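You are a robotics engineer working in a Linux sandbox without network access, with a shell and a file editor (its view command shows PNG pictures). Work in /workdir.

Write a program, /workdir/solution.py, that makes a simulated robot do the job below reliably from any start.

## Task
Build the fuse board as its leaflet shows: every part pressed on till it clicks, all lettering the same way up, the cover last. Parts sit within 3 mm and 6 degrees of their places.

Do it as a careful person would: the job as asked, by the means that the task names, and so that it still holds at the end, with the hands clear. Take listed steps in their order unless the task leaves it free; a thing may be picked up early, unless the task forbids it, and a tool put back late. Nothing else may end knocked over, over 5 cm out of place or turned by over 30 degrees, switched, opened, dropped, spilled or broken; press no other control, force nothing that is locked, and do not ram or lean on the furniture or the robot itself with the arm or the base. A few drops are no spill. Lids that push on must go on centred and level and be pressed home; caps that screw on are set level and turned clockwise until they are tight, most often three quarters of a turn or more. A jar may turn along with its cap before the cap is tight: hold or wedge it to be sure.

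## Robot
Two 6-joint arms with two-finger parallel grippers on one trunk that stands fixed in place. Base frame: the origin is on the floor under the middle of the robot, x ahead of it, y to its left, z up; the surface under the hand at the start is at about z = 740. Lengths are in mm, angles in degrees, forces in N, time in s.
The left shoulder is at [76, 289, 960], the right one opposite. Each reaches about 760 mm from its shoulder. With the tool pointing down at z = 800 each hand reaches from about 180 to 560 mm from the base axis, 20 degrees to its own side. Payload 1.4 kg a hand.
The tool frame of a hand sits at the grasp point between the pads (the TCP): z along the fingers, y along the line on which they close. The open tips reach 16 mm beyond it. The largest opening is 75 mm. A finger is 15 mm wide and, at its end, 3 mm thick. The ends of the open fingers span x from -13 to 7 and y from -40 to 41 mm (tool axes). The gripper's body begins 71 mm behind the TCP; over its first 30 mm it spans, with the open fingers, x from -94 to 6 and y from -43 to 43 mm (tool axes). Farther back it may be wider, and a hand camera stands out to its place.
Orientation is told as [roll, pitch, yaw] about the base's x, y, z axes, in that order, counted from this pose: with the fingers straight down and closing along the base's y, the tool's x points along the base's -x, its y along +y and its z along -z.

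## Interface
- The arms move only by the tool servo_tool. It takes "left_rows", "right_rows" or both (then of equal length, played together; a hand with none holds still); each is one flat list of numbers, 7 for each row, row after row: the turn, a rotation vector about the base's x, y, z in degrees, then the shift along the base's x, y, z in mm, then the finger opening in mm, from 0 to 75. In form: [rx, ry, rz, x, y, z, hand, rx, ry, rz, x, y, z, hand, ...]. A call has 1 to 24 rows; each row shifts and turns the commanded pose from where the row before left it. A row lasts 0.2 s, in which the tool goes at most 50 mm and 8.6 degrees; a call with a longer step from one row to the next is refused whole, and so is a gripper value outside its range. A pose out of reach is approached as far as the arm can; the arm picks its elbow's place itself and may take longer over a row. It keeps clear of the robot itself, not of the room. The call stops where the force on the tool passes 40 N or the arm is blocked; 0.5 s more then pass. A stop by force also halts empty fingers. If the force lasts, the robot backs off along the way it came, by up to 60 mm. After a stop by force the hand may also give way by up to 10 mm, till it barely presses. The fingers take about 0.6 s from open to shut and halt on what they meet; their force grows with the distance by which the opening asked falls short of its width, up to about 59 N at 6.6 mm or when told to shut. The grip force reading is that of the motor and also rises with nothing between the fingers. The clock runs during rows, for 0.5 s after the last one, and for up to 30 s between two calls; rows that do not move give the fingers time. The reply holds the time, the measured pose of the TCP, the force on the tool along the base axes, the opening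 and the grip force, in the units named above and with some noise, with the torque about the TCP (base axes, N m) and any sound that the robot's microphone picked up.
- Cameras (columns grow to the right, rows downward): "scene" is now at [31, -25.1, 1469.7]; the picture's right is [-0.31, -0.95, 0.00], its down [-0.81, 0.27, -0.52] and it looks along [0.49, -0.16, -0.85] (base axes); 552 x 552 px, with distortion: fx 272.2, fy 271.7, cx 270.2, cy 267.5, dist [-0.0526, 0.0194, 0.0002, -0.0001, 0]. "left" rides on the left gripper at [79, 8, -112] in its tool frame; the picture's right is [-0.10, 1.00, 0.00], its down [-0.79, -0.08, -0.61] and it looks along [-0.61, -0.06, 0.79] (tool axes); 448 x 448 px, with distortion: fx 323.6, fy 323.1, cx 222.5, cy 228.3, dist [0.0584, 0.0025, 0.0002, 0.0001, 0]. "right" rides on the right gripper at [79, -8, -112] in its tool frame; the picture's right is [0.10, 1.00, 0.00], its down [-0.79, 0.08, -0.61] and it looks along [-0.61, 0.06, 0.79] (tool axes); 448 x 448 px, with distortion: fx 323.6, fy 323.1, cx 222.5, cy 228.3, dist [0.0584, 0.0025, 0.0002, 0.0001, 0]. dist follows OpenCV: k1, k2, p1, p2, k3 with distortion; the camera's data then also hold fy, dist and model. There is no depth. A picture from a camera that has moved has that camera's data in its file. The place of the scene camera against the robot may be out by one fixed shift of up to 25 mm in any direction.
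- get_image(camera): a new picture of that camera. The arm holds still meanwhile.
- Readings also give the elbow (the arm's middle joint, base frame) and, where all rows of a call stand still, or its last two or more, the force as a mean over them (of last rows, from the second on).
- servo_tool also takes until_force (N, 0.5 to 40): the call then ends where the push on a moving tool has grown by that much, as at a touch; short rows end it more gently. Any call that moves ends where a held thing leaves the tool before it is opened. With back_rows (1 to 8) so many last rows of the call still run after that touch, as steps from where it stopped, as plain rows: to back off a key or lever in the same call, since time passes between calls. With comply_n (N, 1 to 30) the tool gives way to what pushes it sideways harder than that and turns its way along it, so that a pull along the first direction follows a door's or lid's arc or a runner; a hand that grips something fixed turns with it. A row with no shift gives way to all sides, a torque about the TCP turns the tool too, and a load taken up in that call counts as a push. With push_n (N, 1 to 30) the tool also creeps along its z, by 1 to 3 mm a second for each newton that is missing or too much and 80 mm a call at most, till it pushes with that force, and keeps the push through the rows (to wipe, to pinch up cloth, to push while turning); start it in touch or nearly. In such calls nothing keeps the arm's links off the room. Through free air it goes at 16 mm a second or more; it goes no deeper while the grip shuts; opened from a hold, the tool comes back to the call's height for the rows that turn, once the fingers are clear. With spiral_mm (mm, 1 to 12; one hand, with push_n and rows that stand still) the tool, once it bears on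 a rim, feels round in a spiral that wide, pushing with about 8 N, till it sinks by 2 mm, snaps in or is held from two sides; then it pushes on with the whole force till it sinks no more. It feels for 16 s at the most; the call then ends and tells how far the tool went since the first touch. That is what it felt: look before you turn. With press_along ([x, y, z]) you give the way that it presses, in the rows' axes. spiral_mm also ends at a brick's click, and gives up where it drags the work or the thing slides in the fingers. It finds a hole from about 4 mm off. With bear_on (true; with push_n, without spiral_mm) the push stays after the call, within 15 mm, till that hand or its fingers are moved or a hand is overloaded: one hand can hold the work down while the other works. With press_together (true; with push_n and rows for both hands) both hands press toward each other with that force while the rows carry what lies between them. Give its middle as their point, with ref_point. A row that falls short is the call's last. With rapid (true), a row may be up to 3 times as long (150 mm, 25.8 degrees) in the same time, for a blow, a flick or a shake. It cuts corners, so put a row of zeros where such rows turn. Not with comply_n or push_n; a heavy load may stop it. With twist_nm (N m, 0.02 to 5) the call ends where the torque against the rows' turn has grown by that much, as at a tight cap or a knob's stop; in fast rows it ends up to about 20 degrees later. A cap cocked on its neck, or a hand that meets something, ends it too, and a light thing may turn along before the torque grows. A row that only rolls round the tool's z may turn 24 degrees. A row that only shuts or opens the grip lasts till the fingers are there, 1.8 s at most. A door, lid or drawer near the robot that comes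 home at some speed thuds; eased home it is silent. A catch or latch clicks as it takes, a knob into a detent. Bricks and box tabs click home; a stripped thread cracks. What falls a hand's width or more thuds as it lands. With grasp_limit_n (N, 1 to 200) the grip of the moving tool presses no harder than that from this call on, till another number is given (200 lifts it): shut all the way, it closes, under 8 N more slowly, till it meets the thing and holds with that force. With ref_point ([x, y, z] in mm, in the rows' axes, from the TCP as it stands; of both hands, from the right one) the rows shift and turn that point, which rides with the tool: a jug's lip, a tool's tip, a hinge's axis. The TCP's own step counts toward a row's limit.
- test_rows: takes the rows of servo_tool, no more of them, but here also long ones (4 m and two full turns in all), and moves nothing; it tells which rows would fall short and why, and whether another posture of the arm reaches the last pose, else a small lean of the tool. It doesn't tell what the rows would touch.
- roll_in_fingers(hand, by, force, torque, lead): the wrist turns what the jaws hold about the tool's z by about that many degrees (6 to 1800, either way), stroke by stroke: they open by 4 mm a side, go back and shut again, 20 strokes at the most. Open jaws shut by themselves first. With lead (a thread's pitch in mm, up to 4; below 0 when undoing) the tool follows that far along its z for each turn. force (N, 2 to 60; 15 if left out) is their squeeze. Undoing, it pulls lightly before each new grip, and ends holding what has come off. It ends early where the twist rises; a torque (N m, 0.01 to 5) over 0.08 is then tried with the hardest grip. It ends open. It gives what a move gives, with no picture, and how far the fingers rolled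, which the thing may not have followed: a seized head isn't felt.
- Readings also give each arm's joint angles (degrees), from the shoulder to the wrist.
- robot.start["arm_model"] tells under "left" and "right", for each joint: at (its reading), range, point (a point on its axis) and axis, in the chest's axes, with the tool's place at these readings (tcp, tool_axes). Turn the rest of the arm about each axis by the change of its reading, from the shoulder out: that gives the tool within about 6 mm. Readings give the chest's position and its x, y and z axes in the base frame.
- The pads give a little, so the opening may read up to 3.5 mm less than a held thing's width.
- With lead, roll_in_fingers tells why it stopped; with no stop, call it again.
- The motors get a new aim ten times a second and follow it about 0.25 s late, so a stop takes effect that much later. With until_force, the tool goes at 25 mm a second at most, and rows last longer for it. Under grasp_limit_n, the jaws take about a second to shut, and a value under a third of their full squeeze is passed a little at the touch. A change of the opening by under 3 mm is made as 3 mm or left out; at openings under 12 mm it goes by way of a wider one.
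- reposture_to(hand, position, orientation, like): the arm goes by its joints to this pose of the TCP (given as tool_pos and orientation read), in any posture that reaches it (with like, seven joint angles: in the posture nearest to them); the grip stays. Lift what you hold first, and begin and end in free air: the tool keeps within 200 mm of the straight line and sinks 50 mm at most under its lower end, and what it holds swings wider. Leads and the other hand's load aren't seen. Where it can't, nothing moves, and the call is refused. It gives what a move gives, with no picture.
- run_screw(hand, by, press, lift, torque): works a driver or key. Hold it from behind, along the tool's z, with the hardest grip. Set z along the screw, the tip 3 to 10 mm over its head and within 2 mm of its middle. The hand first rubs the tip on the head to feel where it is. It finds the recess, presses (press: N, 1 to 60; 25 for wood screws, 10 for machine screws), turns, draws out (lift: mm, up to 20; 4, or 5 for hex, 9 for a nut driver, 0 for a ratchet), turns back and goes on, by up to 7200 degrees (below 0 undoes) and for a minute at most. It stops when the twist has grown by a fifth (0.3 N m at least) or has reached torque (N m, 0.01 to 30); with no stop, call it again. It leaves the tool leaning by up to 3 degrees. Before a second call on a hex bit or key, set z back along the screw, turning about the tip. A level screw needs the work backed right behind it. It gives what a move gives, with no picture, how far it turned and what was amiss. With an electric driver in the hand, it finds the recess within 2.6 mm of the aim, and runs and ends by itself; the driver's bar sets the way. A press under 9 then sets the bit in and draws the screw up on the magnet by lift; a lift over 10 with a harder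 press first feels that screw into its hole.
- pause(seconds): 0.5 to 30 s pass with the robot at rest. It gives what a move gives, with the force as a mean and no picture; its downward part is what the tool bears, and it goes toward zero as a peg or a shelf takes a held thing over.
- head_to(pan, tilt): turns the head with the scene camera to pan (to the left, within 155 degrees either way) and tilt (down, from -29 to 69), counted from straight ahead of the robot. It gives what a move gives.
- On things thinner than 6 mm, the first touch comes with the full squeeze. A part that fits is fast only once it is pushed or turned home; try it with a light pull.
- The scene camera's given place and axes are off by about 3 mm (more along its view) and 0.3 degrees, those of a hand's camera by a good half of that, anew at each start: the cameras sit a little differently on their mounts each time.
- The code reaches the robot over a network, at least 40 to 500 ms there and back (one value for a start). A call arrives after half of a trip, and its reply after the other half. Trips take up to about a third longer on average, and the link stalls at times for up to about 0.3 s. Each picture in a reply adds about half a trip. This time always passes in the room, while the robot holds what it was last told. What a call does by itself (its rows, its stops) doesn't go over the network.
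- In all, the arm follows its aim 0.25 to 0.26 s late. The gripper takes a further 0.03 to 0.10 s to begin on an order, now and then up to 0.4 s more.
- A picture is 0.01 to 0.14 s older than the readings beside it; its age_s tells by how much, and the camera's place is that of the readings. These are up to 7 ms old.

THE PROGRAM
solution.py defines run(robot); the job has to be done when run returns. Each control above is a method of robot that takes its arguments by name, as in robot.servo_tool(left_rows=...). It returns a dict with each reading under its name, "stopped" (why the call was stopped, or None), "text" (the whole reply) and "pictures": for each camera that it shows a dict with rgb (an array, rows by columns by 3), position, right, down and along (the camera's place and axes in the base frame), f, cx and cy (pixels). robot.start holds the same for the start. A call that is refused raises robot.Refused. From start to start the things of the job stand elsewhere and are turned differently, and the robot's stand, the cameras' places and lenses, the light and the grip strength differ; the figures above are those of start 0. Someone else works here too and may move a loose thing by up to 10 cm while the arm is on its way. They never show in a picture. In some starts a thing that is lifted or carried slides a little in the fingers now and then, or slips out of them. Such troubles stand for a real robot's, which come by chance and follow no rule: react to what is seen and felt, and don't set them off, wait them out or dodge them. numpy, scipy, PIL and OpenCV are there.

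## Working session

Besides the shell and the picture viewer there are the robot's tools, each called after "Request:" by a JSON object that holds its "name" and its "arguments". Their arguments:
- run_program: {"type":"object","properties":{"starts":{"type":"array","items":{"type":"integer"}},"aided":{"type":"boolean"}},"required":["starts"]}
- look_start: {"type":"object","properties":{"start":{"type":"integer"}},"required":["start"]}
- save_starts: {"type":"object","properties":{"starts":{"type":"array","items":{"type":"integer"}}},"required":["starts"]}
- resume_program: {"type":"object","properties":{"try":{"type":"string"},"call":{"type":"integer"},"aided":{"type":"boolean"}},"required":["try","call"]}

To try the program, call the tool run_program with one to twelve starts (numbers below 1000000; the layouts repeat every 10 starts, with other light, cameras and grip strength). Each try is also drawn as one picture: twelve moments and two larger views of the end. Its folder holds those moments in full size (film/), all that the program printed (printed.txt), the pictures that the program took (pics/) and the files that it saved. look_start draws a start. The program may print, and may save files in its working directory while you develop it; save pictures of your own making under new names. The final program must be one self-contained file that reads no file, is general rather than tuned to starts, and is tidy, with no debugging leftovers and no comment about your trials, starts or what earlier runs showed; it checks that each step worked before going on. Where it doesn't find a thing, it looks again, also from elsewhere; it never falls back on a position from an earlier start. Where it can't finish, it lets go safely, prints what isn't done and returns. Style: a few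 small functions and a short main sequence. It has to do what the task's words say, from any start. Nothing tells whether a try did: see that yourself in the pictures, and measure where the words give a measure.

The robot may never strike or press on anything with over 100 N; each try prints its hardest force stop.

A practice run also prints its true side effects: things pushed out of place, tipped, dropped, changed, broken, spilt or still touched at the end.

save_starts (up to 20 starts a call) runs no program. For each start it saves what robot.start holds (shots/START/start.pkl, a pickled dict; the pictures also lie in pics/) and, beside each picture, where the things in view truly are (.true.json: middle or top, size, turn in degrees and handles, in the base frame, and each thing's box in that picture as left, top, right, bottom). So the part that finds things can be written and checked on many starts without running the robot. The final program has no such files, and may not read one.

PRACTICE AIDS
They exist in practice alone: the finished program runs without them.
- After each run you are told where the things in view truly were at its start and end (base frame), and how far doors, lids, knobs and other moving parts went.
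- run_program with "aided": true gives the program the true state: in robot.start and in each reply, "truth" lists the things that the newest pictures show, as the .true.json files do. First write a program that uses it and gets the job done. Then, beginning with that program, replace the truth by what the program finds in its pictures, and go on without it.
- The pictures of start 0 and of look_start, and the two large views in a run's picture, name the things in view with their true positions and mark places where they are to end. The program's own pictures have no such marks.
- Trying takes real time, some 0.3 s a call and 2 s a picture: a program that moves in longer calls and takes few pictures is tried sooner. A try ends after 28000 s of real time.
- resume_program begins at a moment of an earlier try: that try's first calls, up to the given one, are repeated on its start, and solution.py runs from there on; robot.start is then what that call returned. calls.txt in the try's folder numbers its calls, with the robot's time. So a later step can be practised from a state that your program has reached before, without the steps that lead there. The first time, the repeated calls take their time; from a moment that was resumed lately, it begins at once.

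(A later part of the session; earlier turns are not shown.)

```bash
cd /workdir; cat src/a_geom.py src/b_model.py
```

```text
"""Builds the fuse board.

The head camera finds the things on the table. A planner chooses grasps and, where a part lies on its
side or too far off, places to put it down on the way. Each grasp and each fit is steered by matching
a model of the thing to the hand camera's picture. A part is hooked into its place and pressed till it clicks.
"""
import itertools
from collections import Counter, namedtuple

import cv2
import numpy as np
from numpy.linalg import inv, norm
from scipy.optimize import least_squares
from scipy.spatial.transform import Rotation

TABLE = 740.0
UP = np.array([0, 0, 1.0])


class Trouble(Exception):
    """A step did not work; look again and try anew."""


# ---------------------------------------------------------------- poses (4 x 4, mm and degrees)

def rot(*vector):
    return Rotation.from_rotvec(vector, degrees=True).as_matrix()


def rotvec(R):
    return Rotation.from_matrix(R).as_rotvec(degrees=True)


def pose(place=(0, 0, 0), R=np.eye(3)):
    T = np.eye(4)
    T[:3, :3], T[:3, 3] = R, place
    return T


def apply(T, points):
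    return points @ np.swapaxes(T[..., :3, :3], -1, -2) + (T[:3, 3] if T.ndim == 2 else T[..., None, :3, 3])


def unit(v):
    return v / np.maximum(norm(v, axis=-1, keepdims=True), 1e-9)


def raised(T, height):
    return pose((0, 0, height)) @ T


def backed(tool, way):
    return tool @ pose((0, 0, -way))


def nudged(T, change, about):
    """T shifted by change[:3] and turned by change[3:] about a point."""
    R = rot(*change[3:])
    return pose(about - R @ about + change[:3], R) @ T


def apart(A, B):
    return norm(B[:3, 3] - A[:3, 3]), norm(rotvec(B[:3, :3] @ A[:3, :3].T))


def between(A, B, share):
    turn = rotvec(B[:3, :3] @ A[:3, :3].T)
    return pose(A[:3, 3] + share * (B[:3, 3] - A[:3, 3]), rot(*share * turn) @ A[:3, :3])


# ---------------------------------------------------------------- the arms' kinematics

SIDES = ('right', 'left')
DOWN = np.diag([-1.0, 1, -1])
SHOULDER = {'left': np.array([60, 300, 960.0]), 'right': np.array([60, -300, 960.0])}
SENSE = {'left': np.array([-1, 1, 1, 1, -1, -1]), 'right': np.ones(6)}
ZERO = np.array([0, 0, 90, 90, 90, 0])
LOW, HIGH = np.array([-148, -88, 2, -88, 2, -118]), np.array([173, 118, 175, 88, 178, 118])
AXES = np.array([(0, 0, 1), (0, 1, 0), (0, 1, 0), (0, 1, 0), (-1, 0, 0), (0, 0, -1)])
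LINKS = [(0, 0, 0), (20, 0, 0), (0, 0, 264), (245, 0, 60), (0, 0, -74), (0, 0, 0)]
STAND_CORNER = (162, 440, 853)
HAND_BALLS = np.array([(85, 0, -120, 21), (-44, 0, -170, 45), (-44, 0, -87, 54), (-73, 47, -61, 27), (-73, -47, -61, 27),
                       (-13, 24, -37, 45), (-13, -24, -37, 45)], float)
WRIST = np.array([-44, 0, -166.3])

# How far each arm's joints (6 angles) and shoulder (a shift) truly stand from their readings; learnt on the job.
NO_ERROR = np.zeros(9)
ERRORS = {'left': NO_ERROR, 'right': NO_ERROR}


def chain(side, q, error=None):
    """The frames of the six joints and of the tool."""
    error = ERRORS[side] if error is None else error
    turns = Rotation.from_rotvec(AXES * ((q + error[:6] - ZERO) * SENSE[side])[:, None], degrees=True).as_matrix()
    frames = [pose(SHOULDER[side] + error[6:])]
    for link, turn in zip(LINKS, turns):
        frames.append(frames[-1] @ pose(link, turn))
    return frames[1:] + [frames[-1] @ pose(-DOWN @ WRIST, DOWN)]


def tool_at(side, q, error=None):
    return chain(side, q, error)[-1]


def joints_for(side, T, error=None):
    """Joint angles for tool poses; nan where they are out of reach."""
    R, error = T[..., :3, :3], ERRORS[side] if error is None else error
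    x, y, z = np.moveaxis(T[..., :3, 3] + R @ WRIST - SHOULDER[side] - error[6:], -1, 0)
    swing = np.arctan2(y, x)
    c, s, M = np.cos(swing)[..., None], np.sin(swing)[..., None], R @ DOWN
    out, across = c * M[..., 0, :] + s * M[..., 1, :], c * M[..., 1, :] - s * M[..., 0, :]
    pitch = np.arctan2(out[..., 2], M[..., 2, 2])
    r, z = np.hypot(x, y) - 20 + 74 * np.sin(pitch), z + 74 * np.cos(pitch)
    upper, fore = 264, np.hypot(245, 60)
    bend = (r * r + z * z - upper ** 2 - fore ** 2) / (2 * upper * fore)
    bend = np.arccos(np.where(abs(bend) <= 1, bend, np.nan))
    shoulder = np.arctan2(r, z) - np.arctan2(fore * np.sin(bend), upper + fore * np.cos(bend))
    elbow = bend - np.arctan2(245, 60)
    angles = [swing, shoulder, elbow, pitch - shoulder - elbow,
              np.arcsin(np.clip(across[..., 2], -1, 1)), -np.arctan2(across[..., 0], across[..., 1])]
    return ZERO + SENSE[side] * np.degrees(np.stack(angles, -1)) - error[:6]


def leeway(side, T):
    """Roughly the degrees left to a joint's limit, to the stretched elbow or to the robot's own stand."""
    q, balls = joints_for(side, T), apply(T, HAND_BALLS[:, :3])
    balls[..., 1] = abs(balls[..., 1])
    stand = np.minimum(norm(np.maximum(0, balls - STAND_CORNER), axis=-1), norm(balls[..., :2] - (60, 300), axis=-1) - 45)
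    room = np.min([(q - LOW).min(-1), (HIGH - q).min(-1), (q[..., 2] - 22) / 2, (stand - HAND_BALLS[:, 3]).min(-1) / 4], 0)
    return np.where(np.isnan(room), -99, room)
from a_geom import *
# ---------------------------------------------------------------- models of the things and of the hand

# Log brightness, greenness and warmth, counted from the table's.
COLOURS = dict(table=(0, 0, 0), white=(.4, -.095, 0), back=(-.05, -.11, -.035), rail=(0, -.07, .06),
               black=(-.9, -.1, -.01), grey=(-.25, -.1, -.03), yellow=(0, .22, .5), blue=(-.35, -.14, -.4),
               green=(-.3, .38, -.05), red=(-.45, -.45, .4), brass=(-.1, .1, .38))
NAMES, TINTS = list(COLOURS), np.array(list(COLOURS.values()))
CORNERS = np.array(list(itertools.product((0, 1), repeat=3)))


def box(x, y, z, colour, mirror=''):
    """Boxes from three ranges (a number n stands for -n to n), with their mirror images."""
    spans = np.array([(-s, s) if np.isscalar(s) else s for s in (x, y, z)], float)
    signs = itertools.product(*[(1, -1) if a in mirror else (1,) for a in 'xyz'])
    return [(np.sort(spans * np.array(s)[:, None]), colour) for s in signs]


def shifted(boxes, by):
    return [(spans + np.array(by)[:, None], colour) for spans, colour in boxes]


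def spread(low, high, step):
    counts = np.maximum(1, np.round((high - low) / step)).astype(int)
    ticks = [a + (b - a) * (np.arange(n) + .5) / n for a, b, n in zip(low, high, counts)]
    return np.stack(np.meshgrid(*ticks), -1).reshape(-1, len(low))


def edge_points(low, high, step):
    """Points on a box's edges: each with the edge's direction and the way out of the box."""
    for along, corner in itertools.product(range(3), CORNERS):
        if corner[along] == 0 and high[along] - low[along] >= 4 and (corner | (high - low > .3)).all():
            way, start = np.eye(3)[along], np.where(corner, high, low)
            for p in spread(start + way, start + way * (high[along] - low[along] - 1), step):
                yield p, way, (2 * corner - 1) * (1 - way)


class Shape:
    """A thing's form and colours, made of boxes."""

    def __init__(self, boxes, step):
        self.boxes = boxes
        self.low, self.high = np.array([b[0] for b in boxes]).transpose(2, 0, 1)
        self.colour = np.array([NAMES.index(b[1]) for b in boxes])
        self.bounds = np.array([self.low.min(0), self.high.max(0)])
        self.mid, self.size = self.bounds.mean(0), norm(np.ptp(self.bounds, axis=0))
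        self.centroid = np.average((self.low + self.high) / 2, 0, (self.high - self.low).prod(1))
        self.corners = np.where(CORNERS, self.high[:, None], self.low[:, None])
        edges = np.array([e for lo, hi in zip(self.low, self.high) for e in edge_points(lo, hi, step)])
        self.points, self.ways, _ = edges[~self.holds(edges[:, 0], -.3)].transpose(1, 0, 2)
        outline = [point for point, _, _ in edge_points(*self.bounds, 20)]
        self.bulk = np.vstack([outline, np.where(CORNERS, *self.bounds), spread(*self.bounds, 35)])

    def holds(self, points, grown=0.0):
        points = points[..., None, :]
        return ((points > self.low - grown) & (points < self.high + grown)).all(-1).any(-1)

    def cast(self, T, rays, shrunk=0.0):
        """Distance, colour and normal where rays from the origin meet the shape at T."""
        eye, ways = inv(T)[:3, 3], rays @ T[:3, :3]
        rate = (1 / np.where(abs(ways) < 1e-9, 1e-9, ways)).T.astype(np.float32)[:, :, None]
        a, b = ((side - eye).T.astype(np.float32)[:, None] * rate for side in (self.low + shrunk, self.high - shrunk))
        near = np.minimum(a, b)
        far = near.max(0)
        far[(far > np.maximum(a, b).min(0)) | (far < 0)] = np.inf
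        ray, first = np.arange(len(rays)), far.argmin(1)
        face = near[:, ray, first].argmax(0)
        return far[ray, first], self.colour[first], T[:3, :3].T[face] * -np.sign(rate[face, ray])

    def resting(self, rest, spots, yaws):
        """Poses with the face that `rest` turns down on the table and the middle over the spots."""
        T = np.tile(np.eye(4), (len(spots), 1, 1))
        T[:, :3, :3] = Rotation.from_rotvec(np.outer(yaws, (0, 0, 1)), degrees=True).as_matrix() @ rest
        T[:, :2, 3] = spots - T[:, :2, :3] @ self.mid
        T[:, 2, 3] = TABLE - (self.corners @ rest[2]).min()
        return T

    def settled(self, T):
        """The resting pose nearest to T."""
        up = np.round(T[2, :3] / abs(T[2, :3]).max() * .51)
        rest = Rotation.align_vectors([(0, 0, 1), (1, 0, 0)], [up, np.roll(up, 1)])[0].as_matrix()
        return self.resting(rest, apply(T, self.mid)[None, :2], [rotvec(T[:3, :3] @ rest.T)[2]])[0]


def back_boxes():
    holder = box(31.4, (6.6, 9.4), (4, 9.6), 'back', 'y') + box((28.7, 31.4), 9.4, (4, 9.6), 'back', 'x')
    lines = [b for x in (-54, -18, 0, 18, 36, 54, 72) for b in shifted(box(.6, (4.4, 8.5), .05, 'grey', 'y'), (x, -54.1, 4.15))]
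    return (box(109, 81, (0, 4), 'back') + box((104, 109), 81, (0, 12), 'back', 'x') + box(109, (76, 81), (0, 12), 'back', 'y')
            + box((102.5, 106), 77.2, (4, 17.3), 'back', 'x') + box(106, (74.4, 77.2), (4, 17.3), 'back', 'y')
            + box((91, 98), 19.4, (4, 23.6), 'back', 'x') + box(91, 12.7, (4, 4.3), 'rail')
            + box(91, (12.7, 17.6), (4, 10.5), 'rail', 'y') + box(89.8, (-62.6, -45.6), (4, 4.1), 'white') + lines
            + shifted(holder, (-45, 60, 0)) + shifted(holder, (45, 60, 0)))


def module_boxes(width, colour):
    x = width / 2
    return (box(x, 41, (5, 44), 'white') + box(x, (18, 41), (0, 5), 'white', 'y') + box(x, 22.5, (44, 66), 'white')
            + box(x - 2.7, (-15.5, -3.6), (66, 69), colour) + box(x - 3, (-17.6, -12.7), (69, 76), colour)
            + box(x - 2, (14.2, 20.2), (66, 66.2), colour))


def bar_boxes(colour):
    screws = [b for x in (4.2, 12.7, 21.1) for b in box((x - 2.6, x + 2.6), 2.6, (28, 28.4), 'rail', 'x')]
    return box(28, 6, (0, 20), colour) + box(25.9, 3.5, (20, 28), 'brass') + screws


def cover_boxes():
    return (box(109, (23.2, 81), (44.5, 47), 'white', 'y') + box((90.4, 109), 81, (44.5, 47), 'white', 'x')
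            + box(109, (78.5, 81), (0, 47), 'white', 'y') + box((106.5, 109), 81, (0, 47), 'white', 'x')
            + box(29.2, (50.5, 55.6), (47, 63), 'grey', 'y') + box((99.6, 104.6), 21.3, (47, 63), 'grey', 'x'))


def leaflet_boxes():
    return [b for k in range(10) for b in box(210, (30 * k, 30 * k + 30), (0, 3), 'white')]


# A finger's sections from tip to root: z, x from, x to, thickness (tool axes).
FINGER = [(17, -6, 6, 3), (11, -10, 6, 4), (5, -14, 7, 5), (-8, -22, 7, 7), (-26, -36, 7, 13), (-46, -52, 7, 21),
          (-66, -66, 7, 30)]
# The corners of a fingertip's outline as its hand's camera sees it: x, thickness, z.
TIP = np.array([(7, 11.2, -24), (7, 5.5, -6), (6, 2.9, 15.5), (6, 0, 15.5), (-3.1, 0, 16), (-8.2, 0, 12), (-23.5, 0, -8),
                (-34.1, 0, -26)])
CAMERA = np.array([79, 0, -112])
BODY = np.vstack([np.stack(np.meshgrid(*ticks), -1).reshape(-1, 3) for ticks in (
    [(-94, 6), range(-45, 46, 18), (-71,)], [(-74, -54, -34, -14), (-45, 45), (-71,)], [(-94, -44, 6), (-45, 0, 45), (-101,)],
    [(-84, -4), (-36, 0, 36), (-135,)], [(70, 88), (-18, 0, 18), (-107,)])])


def finger_points(opening):
    """The corners of the fingers' sections: finger, section, corner, xyz."""
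    return np.array([[[(x, k * (opening / 2 + y), z) for x in (x0, x1) for y in (0, thick)]
                      for z, x0, x1, thick in FINGER] for k in (-1, 1)], float)


def hand_points(opening):
    return np.vstack([finger_points(opening).reshape(-1, 3), BODY])


class Grasp:
    """A tool pose in a thing's frame, with the fingertips at `centre`."""

    def __init__(self, shape, hold, angle, flip):
        centre, axis, self.width, self.cost = hold
        self.axis, self.angle = axis, angle
        R = {'x': rot(0, 0, 90), 'y': np.eye(3), 'z': rot(-90, 0, 0)}[axis] @ rot(0, angle, 0) @ rot(0, 0, flip) @ DOWN
        way, tips = R[:, 2], apply(pose(centre, R), np.array([(-6, 0, 6), (6, 0, 6)]))
        beyond = (tips - np.where(way > 0, shape.bounds[1] - 2, shape.bounds[0] + 2)) / np.where(abs(way) > .48, way, np.inf)
        self.T = backed(pose(centre, R), 11 + max(0, beyond.max()))
        self.opening = min(75, self.width + 16)
        self.points = apply(self.T, hand_points(self.opening))
        self.clear = not shape.holds(self.points, 1).any()


class Touch:
    """A tool pose in a thing's frame, with the shut fingertips on its top, over its centroid."""
    opening = cost = 0

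    def __init__(self, thing, heading, lean):
        above = apply(thing.T, thing.shape.centroid) + 100 * UP
        depth = thing.shape.cast(pose(-above) @ thing.T, -UP[None])[0][0]
        self.T = inv(thing.T) @ backed(pose(above - depth * UP, rot(0, 0, heading) @ rot(0, lean, 0) @ DOWN), 17)
        self.points = apply(self.T, hand_points(0))
        self.clear = not thing.shape.holds(apply(backed(self.T, 10), hand_points(0))).any()


class Kind:
    """A sort of thing: its shape, its weight, the faces it may rest on and the ways to hold it."""

    def __init__(self, name, boxes, step, weight=0, rests=((0, 0, 0),), holds=(), yaws=range(0, 360, 15)):
        self.name, self.shape, self.weight, self.yaws = name, Shape(boxes, step), weight, yaws
        self.rests = [rot(*r) for r in rests]
        every = [Grasp(self.shape, h, a, f) for h in holds for a in np.arange(-150, 151, 7.5) for f in (0, 180)]
        self.grasps, self.failed = [g for g in every if g.clear], []

    def dislike(self, grasps):
        """An extra cost, by arm and grasp, for what is like a grasp that has failed."""
        costs = np.zeros((len(SIDES), len(grasps)))
        for side, failed in self.failed:
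            costs[SIDES.index(side)] += [2 * (apart(g.T, failed.T)[1] < 20) for g in grasps]
        return costs


def module(name, width, colour):
    holds = [((width / 9, 0, 57), 'y', 45, 0), ((5, 0, 60), 'y', 45, 1), ((0, 0, 54), 'x', width, .6), ((0, 33, 22), 'z', 44, 2), ((0, -33, 22), 'z', 44, 2),
             ((0, 28, 32), 'x', width, 1.5), ((0, -28, 32), 'x', width, 1.5)]
    return Kind(name, module_boxes(width, colour), 2, width / 18, [(0, 0, 0), (0, -90, 0), (0, 90, 0)], holds)


def bar(name, colour):
    holds = [((0, 0, 15), 'x', 56, 0), ((0, 0, 18.5), 'x', 56, 1), ((0, 0, 15), 'y', 12, 0), ((0, 0, 14.2), 'z', 28.4, 1)]
    return Kind(name, bar_boxes(colour), 1.5, .5, [(0, 0, 0), (90, 0, 0)], holds)


RAIL = [((0, 0, 11.6), 'y', 35, 0)]
BACK = Kind('back', back_boxes(), 4, 2.5, holds=RAIL)
COVER = Kind('cover', cover_boxes(), 4, 1.5, holds=[((0, y, 56), 'y', 5, 0) for y in (-53, 53)], yaws=range(0, 180, 10))
LEAFLET = Kind('leaflet', leaflet_boxes(), 12, rests=[(61, 0, 0)], yaws=range(-130, -49, 10))
NEUTRAL, EARTH = bar('blue neutral bar', 'blue'), bar('green earth bar', 'green')
MAIN, FAULT = module('main isolator', 35.6, 'red'), module('fault current breaker', 35.6, 'grey')
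B25, B20, B16, B6 = (module(c + ' breaker', 17.6, c) for c in ('yellow', 'blue', 'black', 'green'))

BARS, BREAKERS = (NEUTRAL, EARTH), (B25, B20, B16, B6)
MODULES = (MAIN, FAULT, *BREAKERS)
SMALL = (*MODULES, *BARS)

# The leaflet's steps: each part and its place in the back's frame (x along the rail, y toward the holders).
STEPS = [(NEUTRAL, (-45, 60, 4)), (EARTH, (45, 60, 4)), (MAIN, (-72, 0, 5.3)), (FAULT, (-36, 0, 5.3)),
         (B25, (-9, 0, 5.3)), (B20, (9, 0, 5.3)), (B16, (27, 0, 5.3)), (B16, (45, 0, 5.3)),
         (B6, (63, 0, 5.3)), (B6, (81, 0, 5.3)), (COVER, (0, 0, 12))]

# Ways into a seat: shift along, turn about and push along the board's x, y, z. The part comes down leaning and
# beside its place, slides till its low edge meets the seat's wall, and straightens.
BAR_WAY = [(-2.5, 2.5, 13, 15, 4, 0, 0, 0, 0), (-2.5, 2.5, 6, 15, 4, 0, 0, 0, -1), (.6, -.3, 5, 15, 4, 0, 1, -1.2, -1),
           (.6, -.3, 4, 14, 3, 2, 1, -1.2, -1.2), (.6, -.3, 3, 12, 2, -2, 1, -1.2, -1.4),
           (.5, -.4, 1.5, 3, 0, 0, .6, -1, -2), (0, 0, 1.5, 0, 0, 0, 0, 0, -4)]
HOOK = [(0, -3, 3.5, 5, 1, 0, -.5, 0, -1), (0, .5, 3.5, 5, 1, 0, -.7, 1.3, -1), (0, .3, 1.5, 0, .5, 0, -.7, 1.2, -2),
        (0, 0, 1.5, 0, 0, 0, -.7, 0, -5)]
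MAIN_WAY = [(3, -2.5, 24, 5, 0, 0, 0, 0, 0), (3, -2.5, 10, 5, 1, 0, 0, 0, 0), *HOOK]
MODULE_WAY = [(6, 0, 24, 0, 1.5, 0, 0, 0, 0), (0, 0, 23, 0, 1.5, 0, -.5, 0, 0), (0, -3, 10, 5, 1.5, 0, -.5, 0, 0), *HOOK]
COVER_WAY = [(2, -3, 31, 5, 1.5, 0, 0, 0, 0), (2, -3, 16, 5, 1.5, 0, 0, 0, -.5), (-.6, .6, 15, 5, 1.5, 0, -1.5, 1.5, -1),
             (-.5, .5, 11, 0, 0, 0, -1, 1, -2), (0, 0, 1.5, 0, 0, 0, 0, 0, -4)]


def way_in(kind):
    return np.array({NEUTRAL: BAR_WAY, EARTH: BAR_WAY, MAIN: MAIN_WAY, COVER: COVER_WAY}.get(kind, MODULE_WAY), float)


def off_seat(kind, seat, change):
    """A part's pose on its way: the cover turns about its top, the others about their feet."""
    return nudged(seat, change, seat[:3, 3] + 45 * UP * (kind is COVER))


class Thing:
    def __init__(self, kind, T):
        self.kind, self.shape, self.T = kind, kind.shape, T

    @property
    def middle(self):
        return apply(self.T, self.shape.mid)

    @property
    def spot(self):
        return self.middle[:2]

    @property
    def height(self):
        """How far it is above the place where it would rest on the table."""
        return self.middle[2] - apply(self.shape.settled(self.T), self.shape.mid)[2]

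    @property
    def perched(self):
        return self.height > 5

    def covers(self, spot):
        """Whether the middle of another thing on the table can't be at a spot."""
        point = apply(inv(self.T), np.r_[spot, self.middle[2]])
        return norm(spot - self.spot) < 22 or (abs(point - self.shape.mid) < np.ptp(self.shape.bounds, axis=0) / 2 - 10).all()
```

```bash
cd /workdir; cat src/c_vision.py src/d_find.py
```

```text
from b_model import *
# ---------------------------------------------------------------- pictures and fitting a shape to their edges

CONTRAST = np.array([1, 3, 1.5], np.float32)
MOUNT_SHIFTS = spread(np.full(3, -6.25), np.full(3, 6.25), .5)


class View:
    """An undistorted picture as log brightness, greenness and warmth."""

    def __init__(self, picture):
        self.focal = np.array([picture['f'], picture.get('fy', picture['f'])])
        self.centre, self.size = np.array([picture['cx'], picture['cy']]), np.array(picture['rgb'].shape[1::-1])
        lens = np.vstack([np.column_stack([np.diag(self.focal), self.centre]), (0, 0, 1)])
        source, _ = cv2.initUndistortRectifyMap(lens, np.array(picture.get('dist', np.zeros(5)), float), None, lens,
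                                                tuple(self.size), cv2.CV_32FC2)
        rgb = cv2.remap(np.array(picture['rgb']), source, None, cv2.INTER_CUBIC, borderMode=cv2.BORDER_REPLICATE)
        r, g, b = cv2.split(np.log(np.float32(rgb) + 10))
        self.tints = cv2.merge([.3 * r + .5 * g + .2 * b, g - (r + b) / 2, (r - b) / 2])
        u, _, v = np.linalg.svd(np.column_stack([picture['right'], picture['down'], picture['along']]))
        self.T, self.slopes = pose(picture['position'], u @ v), {}
        self.free = ((source > 6) & (source < self.size - 7)).all(-1)

    def hide_hand(self, tool, opening):
        hand = np.zeros(self.free.shape, np.uint8)
        hand[325:] = 1
        for finger in self.project(tool, finger_points(opening)):
            for sections in zip(finger, finger[1:]):
                cv2.fillConvexPoly(hand, cv2.convexHull(np.int32(np.vstack(sections).round())), 1)
        self.free, self.slopes = self.free & (cv2.dilate(hand, np.ones((7, 7))) == 0), {}

    def pixels(self, points):
        return points[..., :2] / np.maximum(points[..., 2:], 1) * self.focal + self.centre

    def project(self, T, points):
        return self.pixels(apply(inv(self.T) @ T, points))

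    def rays(self, pixels):
        return unit(np.concatenate([(pixels - self.centre) / self.focal, np.ones(pixels.shape[:-1] + (1,))], -1))

    def spots(self, pixels, height):
        """Where the rays of pixels meet a level."""
        rays = self.rays(pixels) @ self.T[:3, :3].T
        return self.T[:2, 3] + rays[..., :2] * (height - self.T[2, 3]) / rays[..., 2:]

    def at(self, image, pixels):
        index = np.clip(pixels.round(), 0, self.size - 1).astype(int)
        return image[index[..., 1], index[..., 0]]

    def gradient(self, blur):
        if blur not in self.slopes:
            smooth = np.dstack([cv2.GaussianBlur(self.tints[..., 0], (0, 0), blur),
                                cv2.GaussianBlur(self.tints[..., 1:], (0, 0), max(blur, 1.2))]) * CONTRAST
            self.slopes[blur] = [cv2.Sobel(smooth, -1, *d, scale=max(blur, 1) / 8) * self.free[..., None]
                                 for d in ((1, 0), (0, 1))]
        return self.slopes[blur]


def mount_votes(view, tool, opening):
    """For each shift of a hand's camera, how well the fingertips' outlines then lie on edges from dark to light."""
    corners = np.array([(TIP + (0, opening / 2, 0)) * (1, k, 1) for k in (-1, 1)])
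    corners[0] = corners[0, ::-1]
    points = np.linspace(corners[:, :-1], corners[:, 1:], 9)
    normals = unit(np.diff(view.project(tool, points), axis=0)[::2]).reshape(-1, 2)[:, ::-1] * (-1, 1)
    pixels = np.float32(view.project(tool, points[1::2].reshape(-1, 3) - MOUNT_SHIFTS[:, None]))
    gx, gy = (cv2.remap(g[..., 0], pixels, None, cv2.INTER_LINEAR) for g in view.gradient(.8))
    return np.sqrt((gx * normals[:, 0] + gy * normals[:, 1]).clip(0) + .01).mean(1)


def colour_steps(view, scene, pixels, normals):
    """The change of tint that the shapes should show across pixels, and whether its sign of brightness is sure."""
    rays = view.rays(np.vstack([pixels + .9 * normals, pixels - .9 * normals]))
    depth, colour, facing = np.full(len(rays), 1e4), np.zeros(len(rays), int), np.tile(view.T[2, :3], (len(rays), 1))
    for shape, T in scene:
        hit = shape.cast(T, rays)
        nearer = hit[0] < depth
        depth[nearer], colour[nearer], facing[nearer] = (h[nearer] for h in hit)
    lit = TINTS[colour] - np.outer(1 - np.clip(facing @ view.T[2, :3], 0, 1), (.6, 0, 0))
    step, gap, turn, outline = (np.subtract(*np.split(a, 2)) for a in (lit * CONTRAST, depth, facing, np.sign(colour)))
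    bend = (abs(turn).sum(1) > .5) | (abs(gap) > 4)
    sure = (abs(step[:, 0]) > .4) & (outline == 0)
    step[:, 0] = np.where(sure, step[:, 0], np.where(outline, .4, .3 * bend + abs(step[:, 0])))
    return step, sure


def thinned(index, most):
    return index if len(index) <= most else index[np.linspace(0, len(index) - 1, most).astype(int)]


def ranked(fits):
    return sorted(fits, key=lambda fit: -fit[0])


def bell(steps, width):
    return np.exp(-.5 * (steps / width) ** 2)


class Guess:
    """A pose, and how far it may be off along and about the axes of a frame."""

    def __init__(self, T, frame, doubt):
        self.T, self.frame, self.certainty = T, frame, np.array(doubt, float) ** -2

    def moved(self, change):
        return self.frame @ pose(change[:3], rot(*change[3:])) @ inv(self.frame) @ self.T

    def surprise(self, change):
        return change ** 2 @ self.certainty * .004


class Edges:
    """The points on a shape's edges that a view should show, and the search for them in the picture."""

    def __init__(self, view, shape, T, others=(), most=600):
        scene = [(s, inv(view.T) @ U) for s, U in [(shape, T), *others]]
        points, ways = apply(scene[0][1], shape.points), shape.ways @ scene[0][1][:3, :3].T
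        shown = thinned(np.flatnonzero((points[:, 2] > 30) & view.at(view.free, view.pixels(points))), 5 * most)
        for s, U in scene:
            shown = shown[s.cast(U, unit(points[shown]), .05)[0] > norm(points[shown], axis=1) - .6]
        pixels = view.pixels(points[shown])
        normals = unit(view.pixels(points[shown] + ways[shown]) - pixels)[:, ::-1] * (-1, 1)
        step, sure = colour_steps(view, scene, pixels, normals)
        kept = thinned(np.flatnonzero(norm(step, axis=1) > .15), most)
        self.view, self.points, self.sure = view, shape.points[shown[kept]], sure[kept]
        self.normals, self.step = np.float32(normals[kept]), np.float32(unit(step[kept]))
        # Edges that crowd together, or that run the way of many others, count for less.
        gaps, alike = np.float32(pixels[kept] - pixels[kept, None]), abs(self.normals @ self.normals.T) ** 8
        crowd = (alike * bell(norm(gaps, axis=-1), 5) * bell(np.einsum('ijk,ik->ij', gaps, self.normals), 1.5)).sum(1)
        weight = np.minimum(norm(step[kept], axis=1), .6 + .5 * norm(step[kept, 1:], axis=1)) * 4 / crowd
        self.vote = weight / np.sqrt(alike @ weight + 5)
        self.vote /= self.vote.sum() + 1

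    def place(self, guess, change):
        """The points' pixels under a change of pose, and how fast each part of the change moves them across."""
        pixels, *varied = (self.view.project(guess.moved(change + d), self.points) for d in .01 * np.eye(7, 6, -1))
        return pixels, ((np.array(varied) - pixels) * self.normals).sum(-1) / .01

    def answer(self, pixels, blur):
        """How well, and how strongly, the picture shows each edge at the pixels tried for it."""
        gx, gy = (cv2.remap(g, np.float32(pixels), None, cv2.INTER_LINEAR) for g in self.view.gradient(blur))
        across = gx * self.normals[:, :1, None] + gy * self.normals[:, 1:, None]
        across[~self.sure, :, 0] = abs(across[~self.sure, :, 0])
        strength = np.einsum('ijk,ik->ij', across, self.step)
        return strength / np.sqrt(np.einsum('ijk,ijk->ij', gx, gx) + np.einsum('ijk,ijk->ij', gy, gy) + .0012), strength

    def peaks(self, pixels, reach):
        """Steps across the edges, and the votes of the picture's edges that lie at them."""
        steps = np.arange(-reach, reach + .1, .5)
        likeness, strength = self.answer(pixels[:, None] + steps[:, None] * self.normals[:, None], .8)
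        peak = strength >= cv2.dilate(strength, np.ones((1, 5)))
        return steps, peak * likeness ** 2 * np.sqrt(np.clip(strength / .1, 0, 1.5)) * self.vote[:, None]

    def score(self, T):
        steps, votes = self.peaks(self.view.project(T, self.points), 3)
        return (votes @ bell(steps, .8)).sum()

    def slides(self, guess, span):
        """The likeliest changes of pose, found by sliding the edges over the picture by up to `span` pixels."""
        (pixels, rates), ticks = self.place(guess, np.zeros(6)), np.arange(-span, span + 1, 2.0)
        grid = np.stack(np.meshgrid(ticks, ticks), -1)
        scores = (self.vote @ self.answer(pixels[:, None] + grid.reshape(-1, 2), 2)[0]).reshape(len(ticks), -1)
        tops = scores >= cv2.dilate(scores, np.ones((5, 5)))
        solver = inv(rates @ rates.T + len(pixels) * np.diag(guess.certainty)) @ rates @ self.normals
        return [solver @ slide for slide in grid[tops][np.argsort(-scores[tops])[:3]]]

    def anneal(self, guess, change, reach):
        """The change of pose near the given one that gets the most votes, by a search from coarse to fine."""
        pixels, rates = self.place(guess, change)
        steps, votes = self.peaks(pixels, 2 * reach)
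        rng, tries, rows = np.random.default_rng(0), np.zeros((1, 6)), np.arange(len(votes)) * len(steps)
        for blur in np.geomspace(reach / 2, .6, 8):
            scatter = inv(rates @ rates.T / len(votes) * 4 / blur ** 2 + np.diag(guess.certainty))
            tries = np.vstack([tries, rng.choice(tries, 1200) + rng.multivariate_normal(np.zeros(6), scatter, 1200)])
            soft = votes @ bell(steps - steps[:, None], max(.8, .6 * blur))
            columns = np.clip(2 * (tries @ rates - steps[0]) + .5, 0, len(steps) - 1).astype(int)
            tries = tries[np.argsort(guess.surprise(change + tries) - soft.take(rows + columns).sum(1))[:40]]
        return change + tries[0]

    def refine(self, guess, change):
        """The change of pose after pulling the edges onto the nearest ones in the picture."""
        pixels, rates = self.place(guess, change)
        (steps, votes), more = self.peaks(pixels, 4), np.zeros(6)
        for blur in (1.2, 1, .8, .7, .7, .7):
            pull = 200 * votes * bell(steps - (more @ rates)[:, None], blur)
            more = np.linalg.solve(rates * pull.sum(1) @ rates.T + np.diag(guess.certainty),
                                   rates @ pull @ steps - guess.certainty * change)
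        return change + more


def match(view, shape, guess, span, others=()):
    """The score (about 0.6 if good, under 0.25 if not) and pose of the best fit within `span` pixels of the guess."""
    first, fits = Edges(view, shape, guess.T, others, 250), [(0, guess.T)]
    if len(first.points) >= 12:
        for start in first.slides(guess, span) if span > 10 else [np.zeros(6)]:
            change = first.anneal(guess, start, min(span, 10))
            edges = Edges(view, shape, guess.moved(change), others, 500)
            if len(edges.points) >= 12:
                change = edges.refine(guess, edges.anneal(guess, change, 4))
                fits.append((edges.score(guess.moved(change)) - guess.surprise(change), guess.moved(change)))
    return ranked(fits)[0]
from c_vision import *
# ---------------------------------------------------------------- finding things by their colours

MIDDLE = np.array([400, -170])
MARKER = Shape(box(25, 25, 25, 'white'), 30)
FACES = [rot(*r) for r in ((0, 0, 0), (0, 90, 0), (0, -90, 0), (90, 0, 0), (-90, 0, 0), (180, 0, 0))]


class Paint:
    """For each colour, how much more each pixel of a view looks like it than like the bare table."""

    def __init__(self, view):
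        tints = cv2.GaussianBlur(view.tints, (0, 0), .6)
        light, green, warm = cv2.split(tints)
        plain = tints[view.free & (light > 3.8) & (abs(green - .1) < .04) & (abs(warm) < .2)]
        if len(plain) < 1000:
            raise Trouble('the table is not in view')
        tints -= np.float32([np.percentile(plain[:, 0], 75), *np.median(plain[:, 1:], 0)])
        maps = []
        for tint in np.float32(TINTS):
            darker, hue = tint[0] - tints[..., 0], tint[1:]
            share = np.clip(tints[..., 1:] @ hue / (hue @ hue + 1e-6), .55, 1.3)
            off = (tints[..., 1:] - share[..., None] * hue) / (np.float32((.025, .06)) + .1 * norm(hue))
            maps.append(bell(norm(off, axis=-1), 1) * bell(np.maximum(darker / 1.1, -darker / max(.35, 2 * norm(hue))), 1))
        self.view, self.table, self.light = view, maps[0] > .25, tints[..., 0]
        self.maps = (np.array(maps) - maps[0]) * view.free
        self.maps[0] = (np.minimum(3 * maps[0], 1.5) - .5) * view.free
        self.taken, self.shaded = np.zeros(self.table.shape, np.uint8), tints[..., 0] < -.9
        self.lit = np.uint8((maps[0] > .6) & (tints[..., 0] > -.4))

    def top(self):
        """The pixels within the table's outline."""
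        lit = np.argwhere(cv2.morphologyEx(self.lit, cv2.MORPH_OPEN, np.ones((5, 5))))[:, ::-1]
        spots = self.view.spots(lit, TABLE)
        near = norm(spots - MIDDLE, axis=1) < 700
        near &= spots[:, 0] > np.percentile(spots[near, 0], 2) - 10
        return cv2.fillConvexPoly(np.zeros_like(self.lit), cv2.convexHull(np.int32(lit[near])), 1)

    def claim(self, shape, T):
        """Takes the pixels of a thing that is known out of the search."""
        for corners in self.view.project(T, shape.corners):
            cv2.fillConvexPoly(self.taken, cv2.convexHull(np.int32(corners.round())), 1)
        self.maps[:, self.taken > 0] = 0

    def dim(self):
        """Lets all that is dim and grey count as bare ground."""
        plain = (self.light < .1) & (self.maps[NAMES.index('yellow'):].max(0) < .3)
        self.maps[0] = np.maximum(self.maps[0], np.where(plain, 1, -.5) * self.view.free)
        self.maps[1] *= np.clip(6 * (self.light - .05), -1, 1)

    def slide(self, shape, T, span, fine, evenness=.4):
        """The best score and pose of a shape that is shifted over the table by up to `span`."""
        view = self.view
        outline = view.project(T, shape.bulk)
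        low, high = outline.min(0), outline.max(0)
        pitch = max(1, np.sqrt(np.prod(high - low)) / fine)
        ring = 1 + fine // 14
        grid = np.stack(np.meshgrid(*(np.arange(a - ring * pitch, b + ring * pitch, pitch) for a, b in zip(low, high))), -1)
        depth, colour, _ = shape.cast(inv(view.T) @ T, view.rays(grid.reshape(-1, 2)))
        inside = np.isfinite(depth)
        around = cv2.dilate(np.uint8(inside).reshape(grid.shape[:2]), np.ones((2 * ring + 1,) * 2)).ravel() > inside
        colour, used = colour * inside, inside | around
        weight = np.where(inside, (np.bincount(colour)[colour] + 8.0) ** -evenness, 0)
        weight = (.7 * weight / (weight.sum() + 1e-9) + .3 * around / (around.sum() + 1))[used]
        middle, ticks = apply(T, shape.mid), np.linspace(-span, span, 2 * int(np.ceil(span * fine / shape.size)) + 1)
        shifts = np.stack(np.meshgrid(ticks, ticks, [0]), -1).reshape(-1, 3)
        slides = view.project(pose(middle), shifts) - view.project(pose(), middle)
        places = np.int32(grid.reshape(-1, 2)[used].round())[:, None] + np.int32(slides.round())
        columns, rows = (np.clip(places[..., k], 0, view.size[k] - 1) for k in (0, 1))
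        scores = weight @ self.maps.take((colour[used, None] * view.size[1] + rows) * view.size[0] + columns)
        return scores.max(), pose(shifts[scores.argmax()]) @ T

    def search(self, kind, spot, span, rests=(), height=0):
        """Scores and poses of a kind near a spot: for each face it may rest on and each yaw that does well."""
        found, spots = [], np.tile(spot, (len(kind.yaws), 1))
        for rest in rests or kind.rests:
            tries = [self.slide(kind.shape, T, span, 14) for T in raised(kind.shape.resting(rest, spots, kind.yaws), height)]
            scores = np.array([score for score, _ in tries])
            tops = np.flatnonzero((scores >= np.roll(scores, 1)) & (scores >= np.roll(scores, -1)))
            found += [tries[k] for k in tops[np.argsort(-scores[tops])[:2]]]
        return found

    def polish(self, shape, T):
        middle = apply(T, shape.mid)
        turned = (nudged(T, np.r_[0, 0, 0, 0, 0, turn], middle) for turn in (-8, -4, 0, 4, 8))
        return ranked(self.slide(shape, U, shape.size / 12, 30) for U in turned)[0]


def find(paint, kind):
    """The score and pose of a big thing in the head camera's picture."""
    spots = spread(np.array([170, -640]), np.array([850, 330]), 150)
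    found = [fit for spot in spots for fit in paint.search(kind, spot, 80)]
    found = [paint.polish(kind.shape, T) for _, T in ranked(found)[:6]]
    return paint.polish(kind.shape, ranked(found)[0][1])


def blobs(paint):
    """Spots on the table where the head camera's picture shows something small, the likeliest first."""
    loose = np.float32(~paint.table & (paint.taken == 0)) * paint.top()
    likely = cv2.GaussianBlur(paint.maps[1:].max(0) * loose, (0, 0), 3) - cv2.GaussianBlur(loose, (0, 0), 16)
    rows, columns = np.nonzero((likely >= cv2.dilate(likely, np.ones((9, 9)))) & (likely > .12))
    spots = paint.view.spots(np.column_stack([columns, rows]), TABLE + 25)
    outside = np.maximum(norm(spots - MIDDLE, axis=1) - 480, spots[:, 1] - 200).clip(0)
    return [spot for _, spot in ranked(zip(likely[rows, columns] - outside / 200, spots)) if norm(spot - MIDDLE) < 600]


def judge(paint, kind, guess, span):
    """The score by edges and colours, the pose and the kind of a thing near a guess."""
    edges, T = match(paint.view, kind.shape, guess, span)
    odd = (Thing(kind, T).height / 50) ** 2 * (kind in SMALL) + .08 * (kind in BREAKERS and T[2, 2] < .5)
    return (edges + paint.slide(kind.shape, T, 0, 80, .85)[0]) / 2 - odd, T, kind


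def identify(paint, kinds, spot, span, known=()):
    """The score, pose and kind of the thing that a hand's camera shows near a spot, other than the known ones."""
    found = [(*paint.polish(kind.shape, T), kind) for kind in kinds for _, T in ranked(paint.search(kind, spot, span))[:3]]
    found = ranked(fit for fit in found if not any(other.covers(Thing(fit[2], fit[1]).spot) for other in known))
    fits = [judge(paint, kind, Guess(T, pose(apply(T, kind.shape.mid)), (10, 10, 7, 2.5, 2.5, 4)), 8)
            for rough, T, kind in found if rough > found[0][0] - .2]
    return ranked(fits + [(0, None, None)])[0]


def rummage(paint, kind, spot):
    """The score and pose of a part that may lie any way up, and on top of other things."""
    paint.dim()
    found = [ranked(paint.search(kind, spot, 75, FACES, height))[:7] for height in (10, 45)]
    fits = []
    for _, T in (paint.polish(kind.shape, T) for _, T in found[0] + found[1]):
        for doubt in (10, 5):
            edges, T = match(paint.view, kind.shape, Guess(T, pose(apply(T, kind.shape.mid)), np.full(6, doubt)), doubt + 3)
        fits.append(((edges + paint.slide(kind.shape, T, 0, 80, .85)[0]) / 2, T))
    return ranked(fits)[0]
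```

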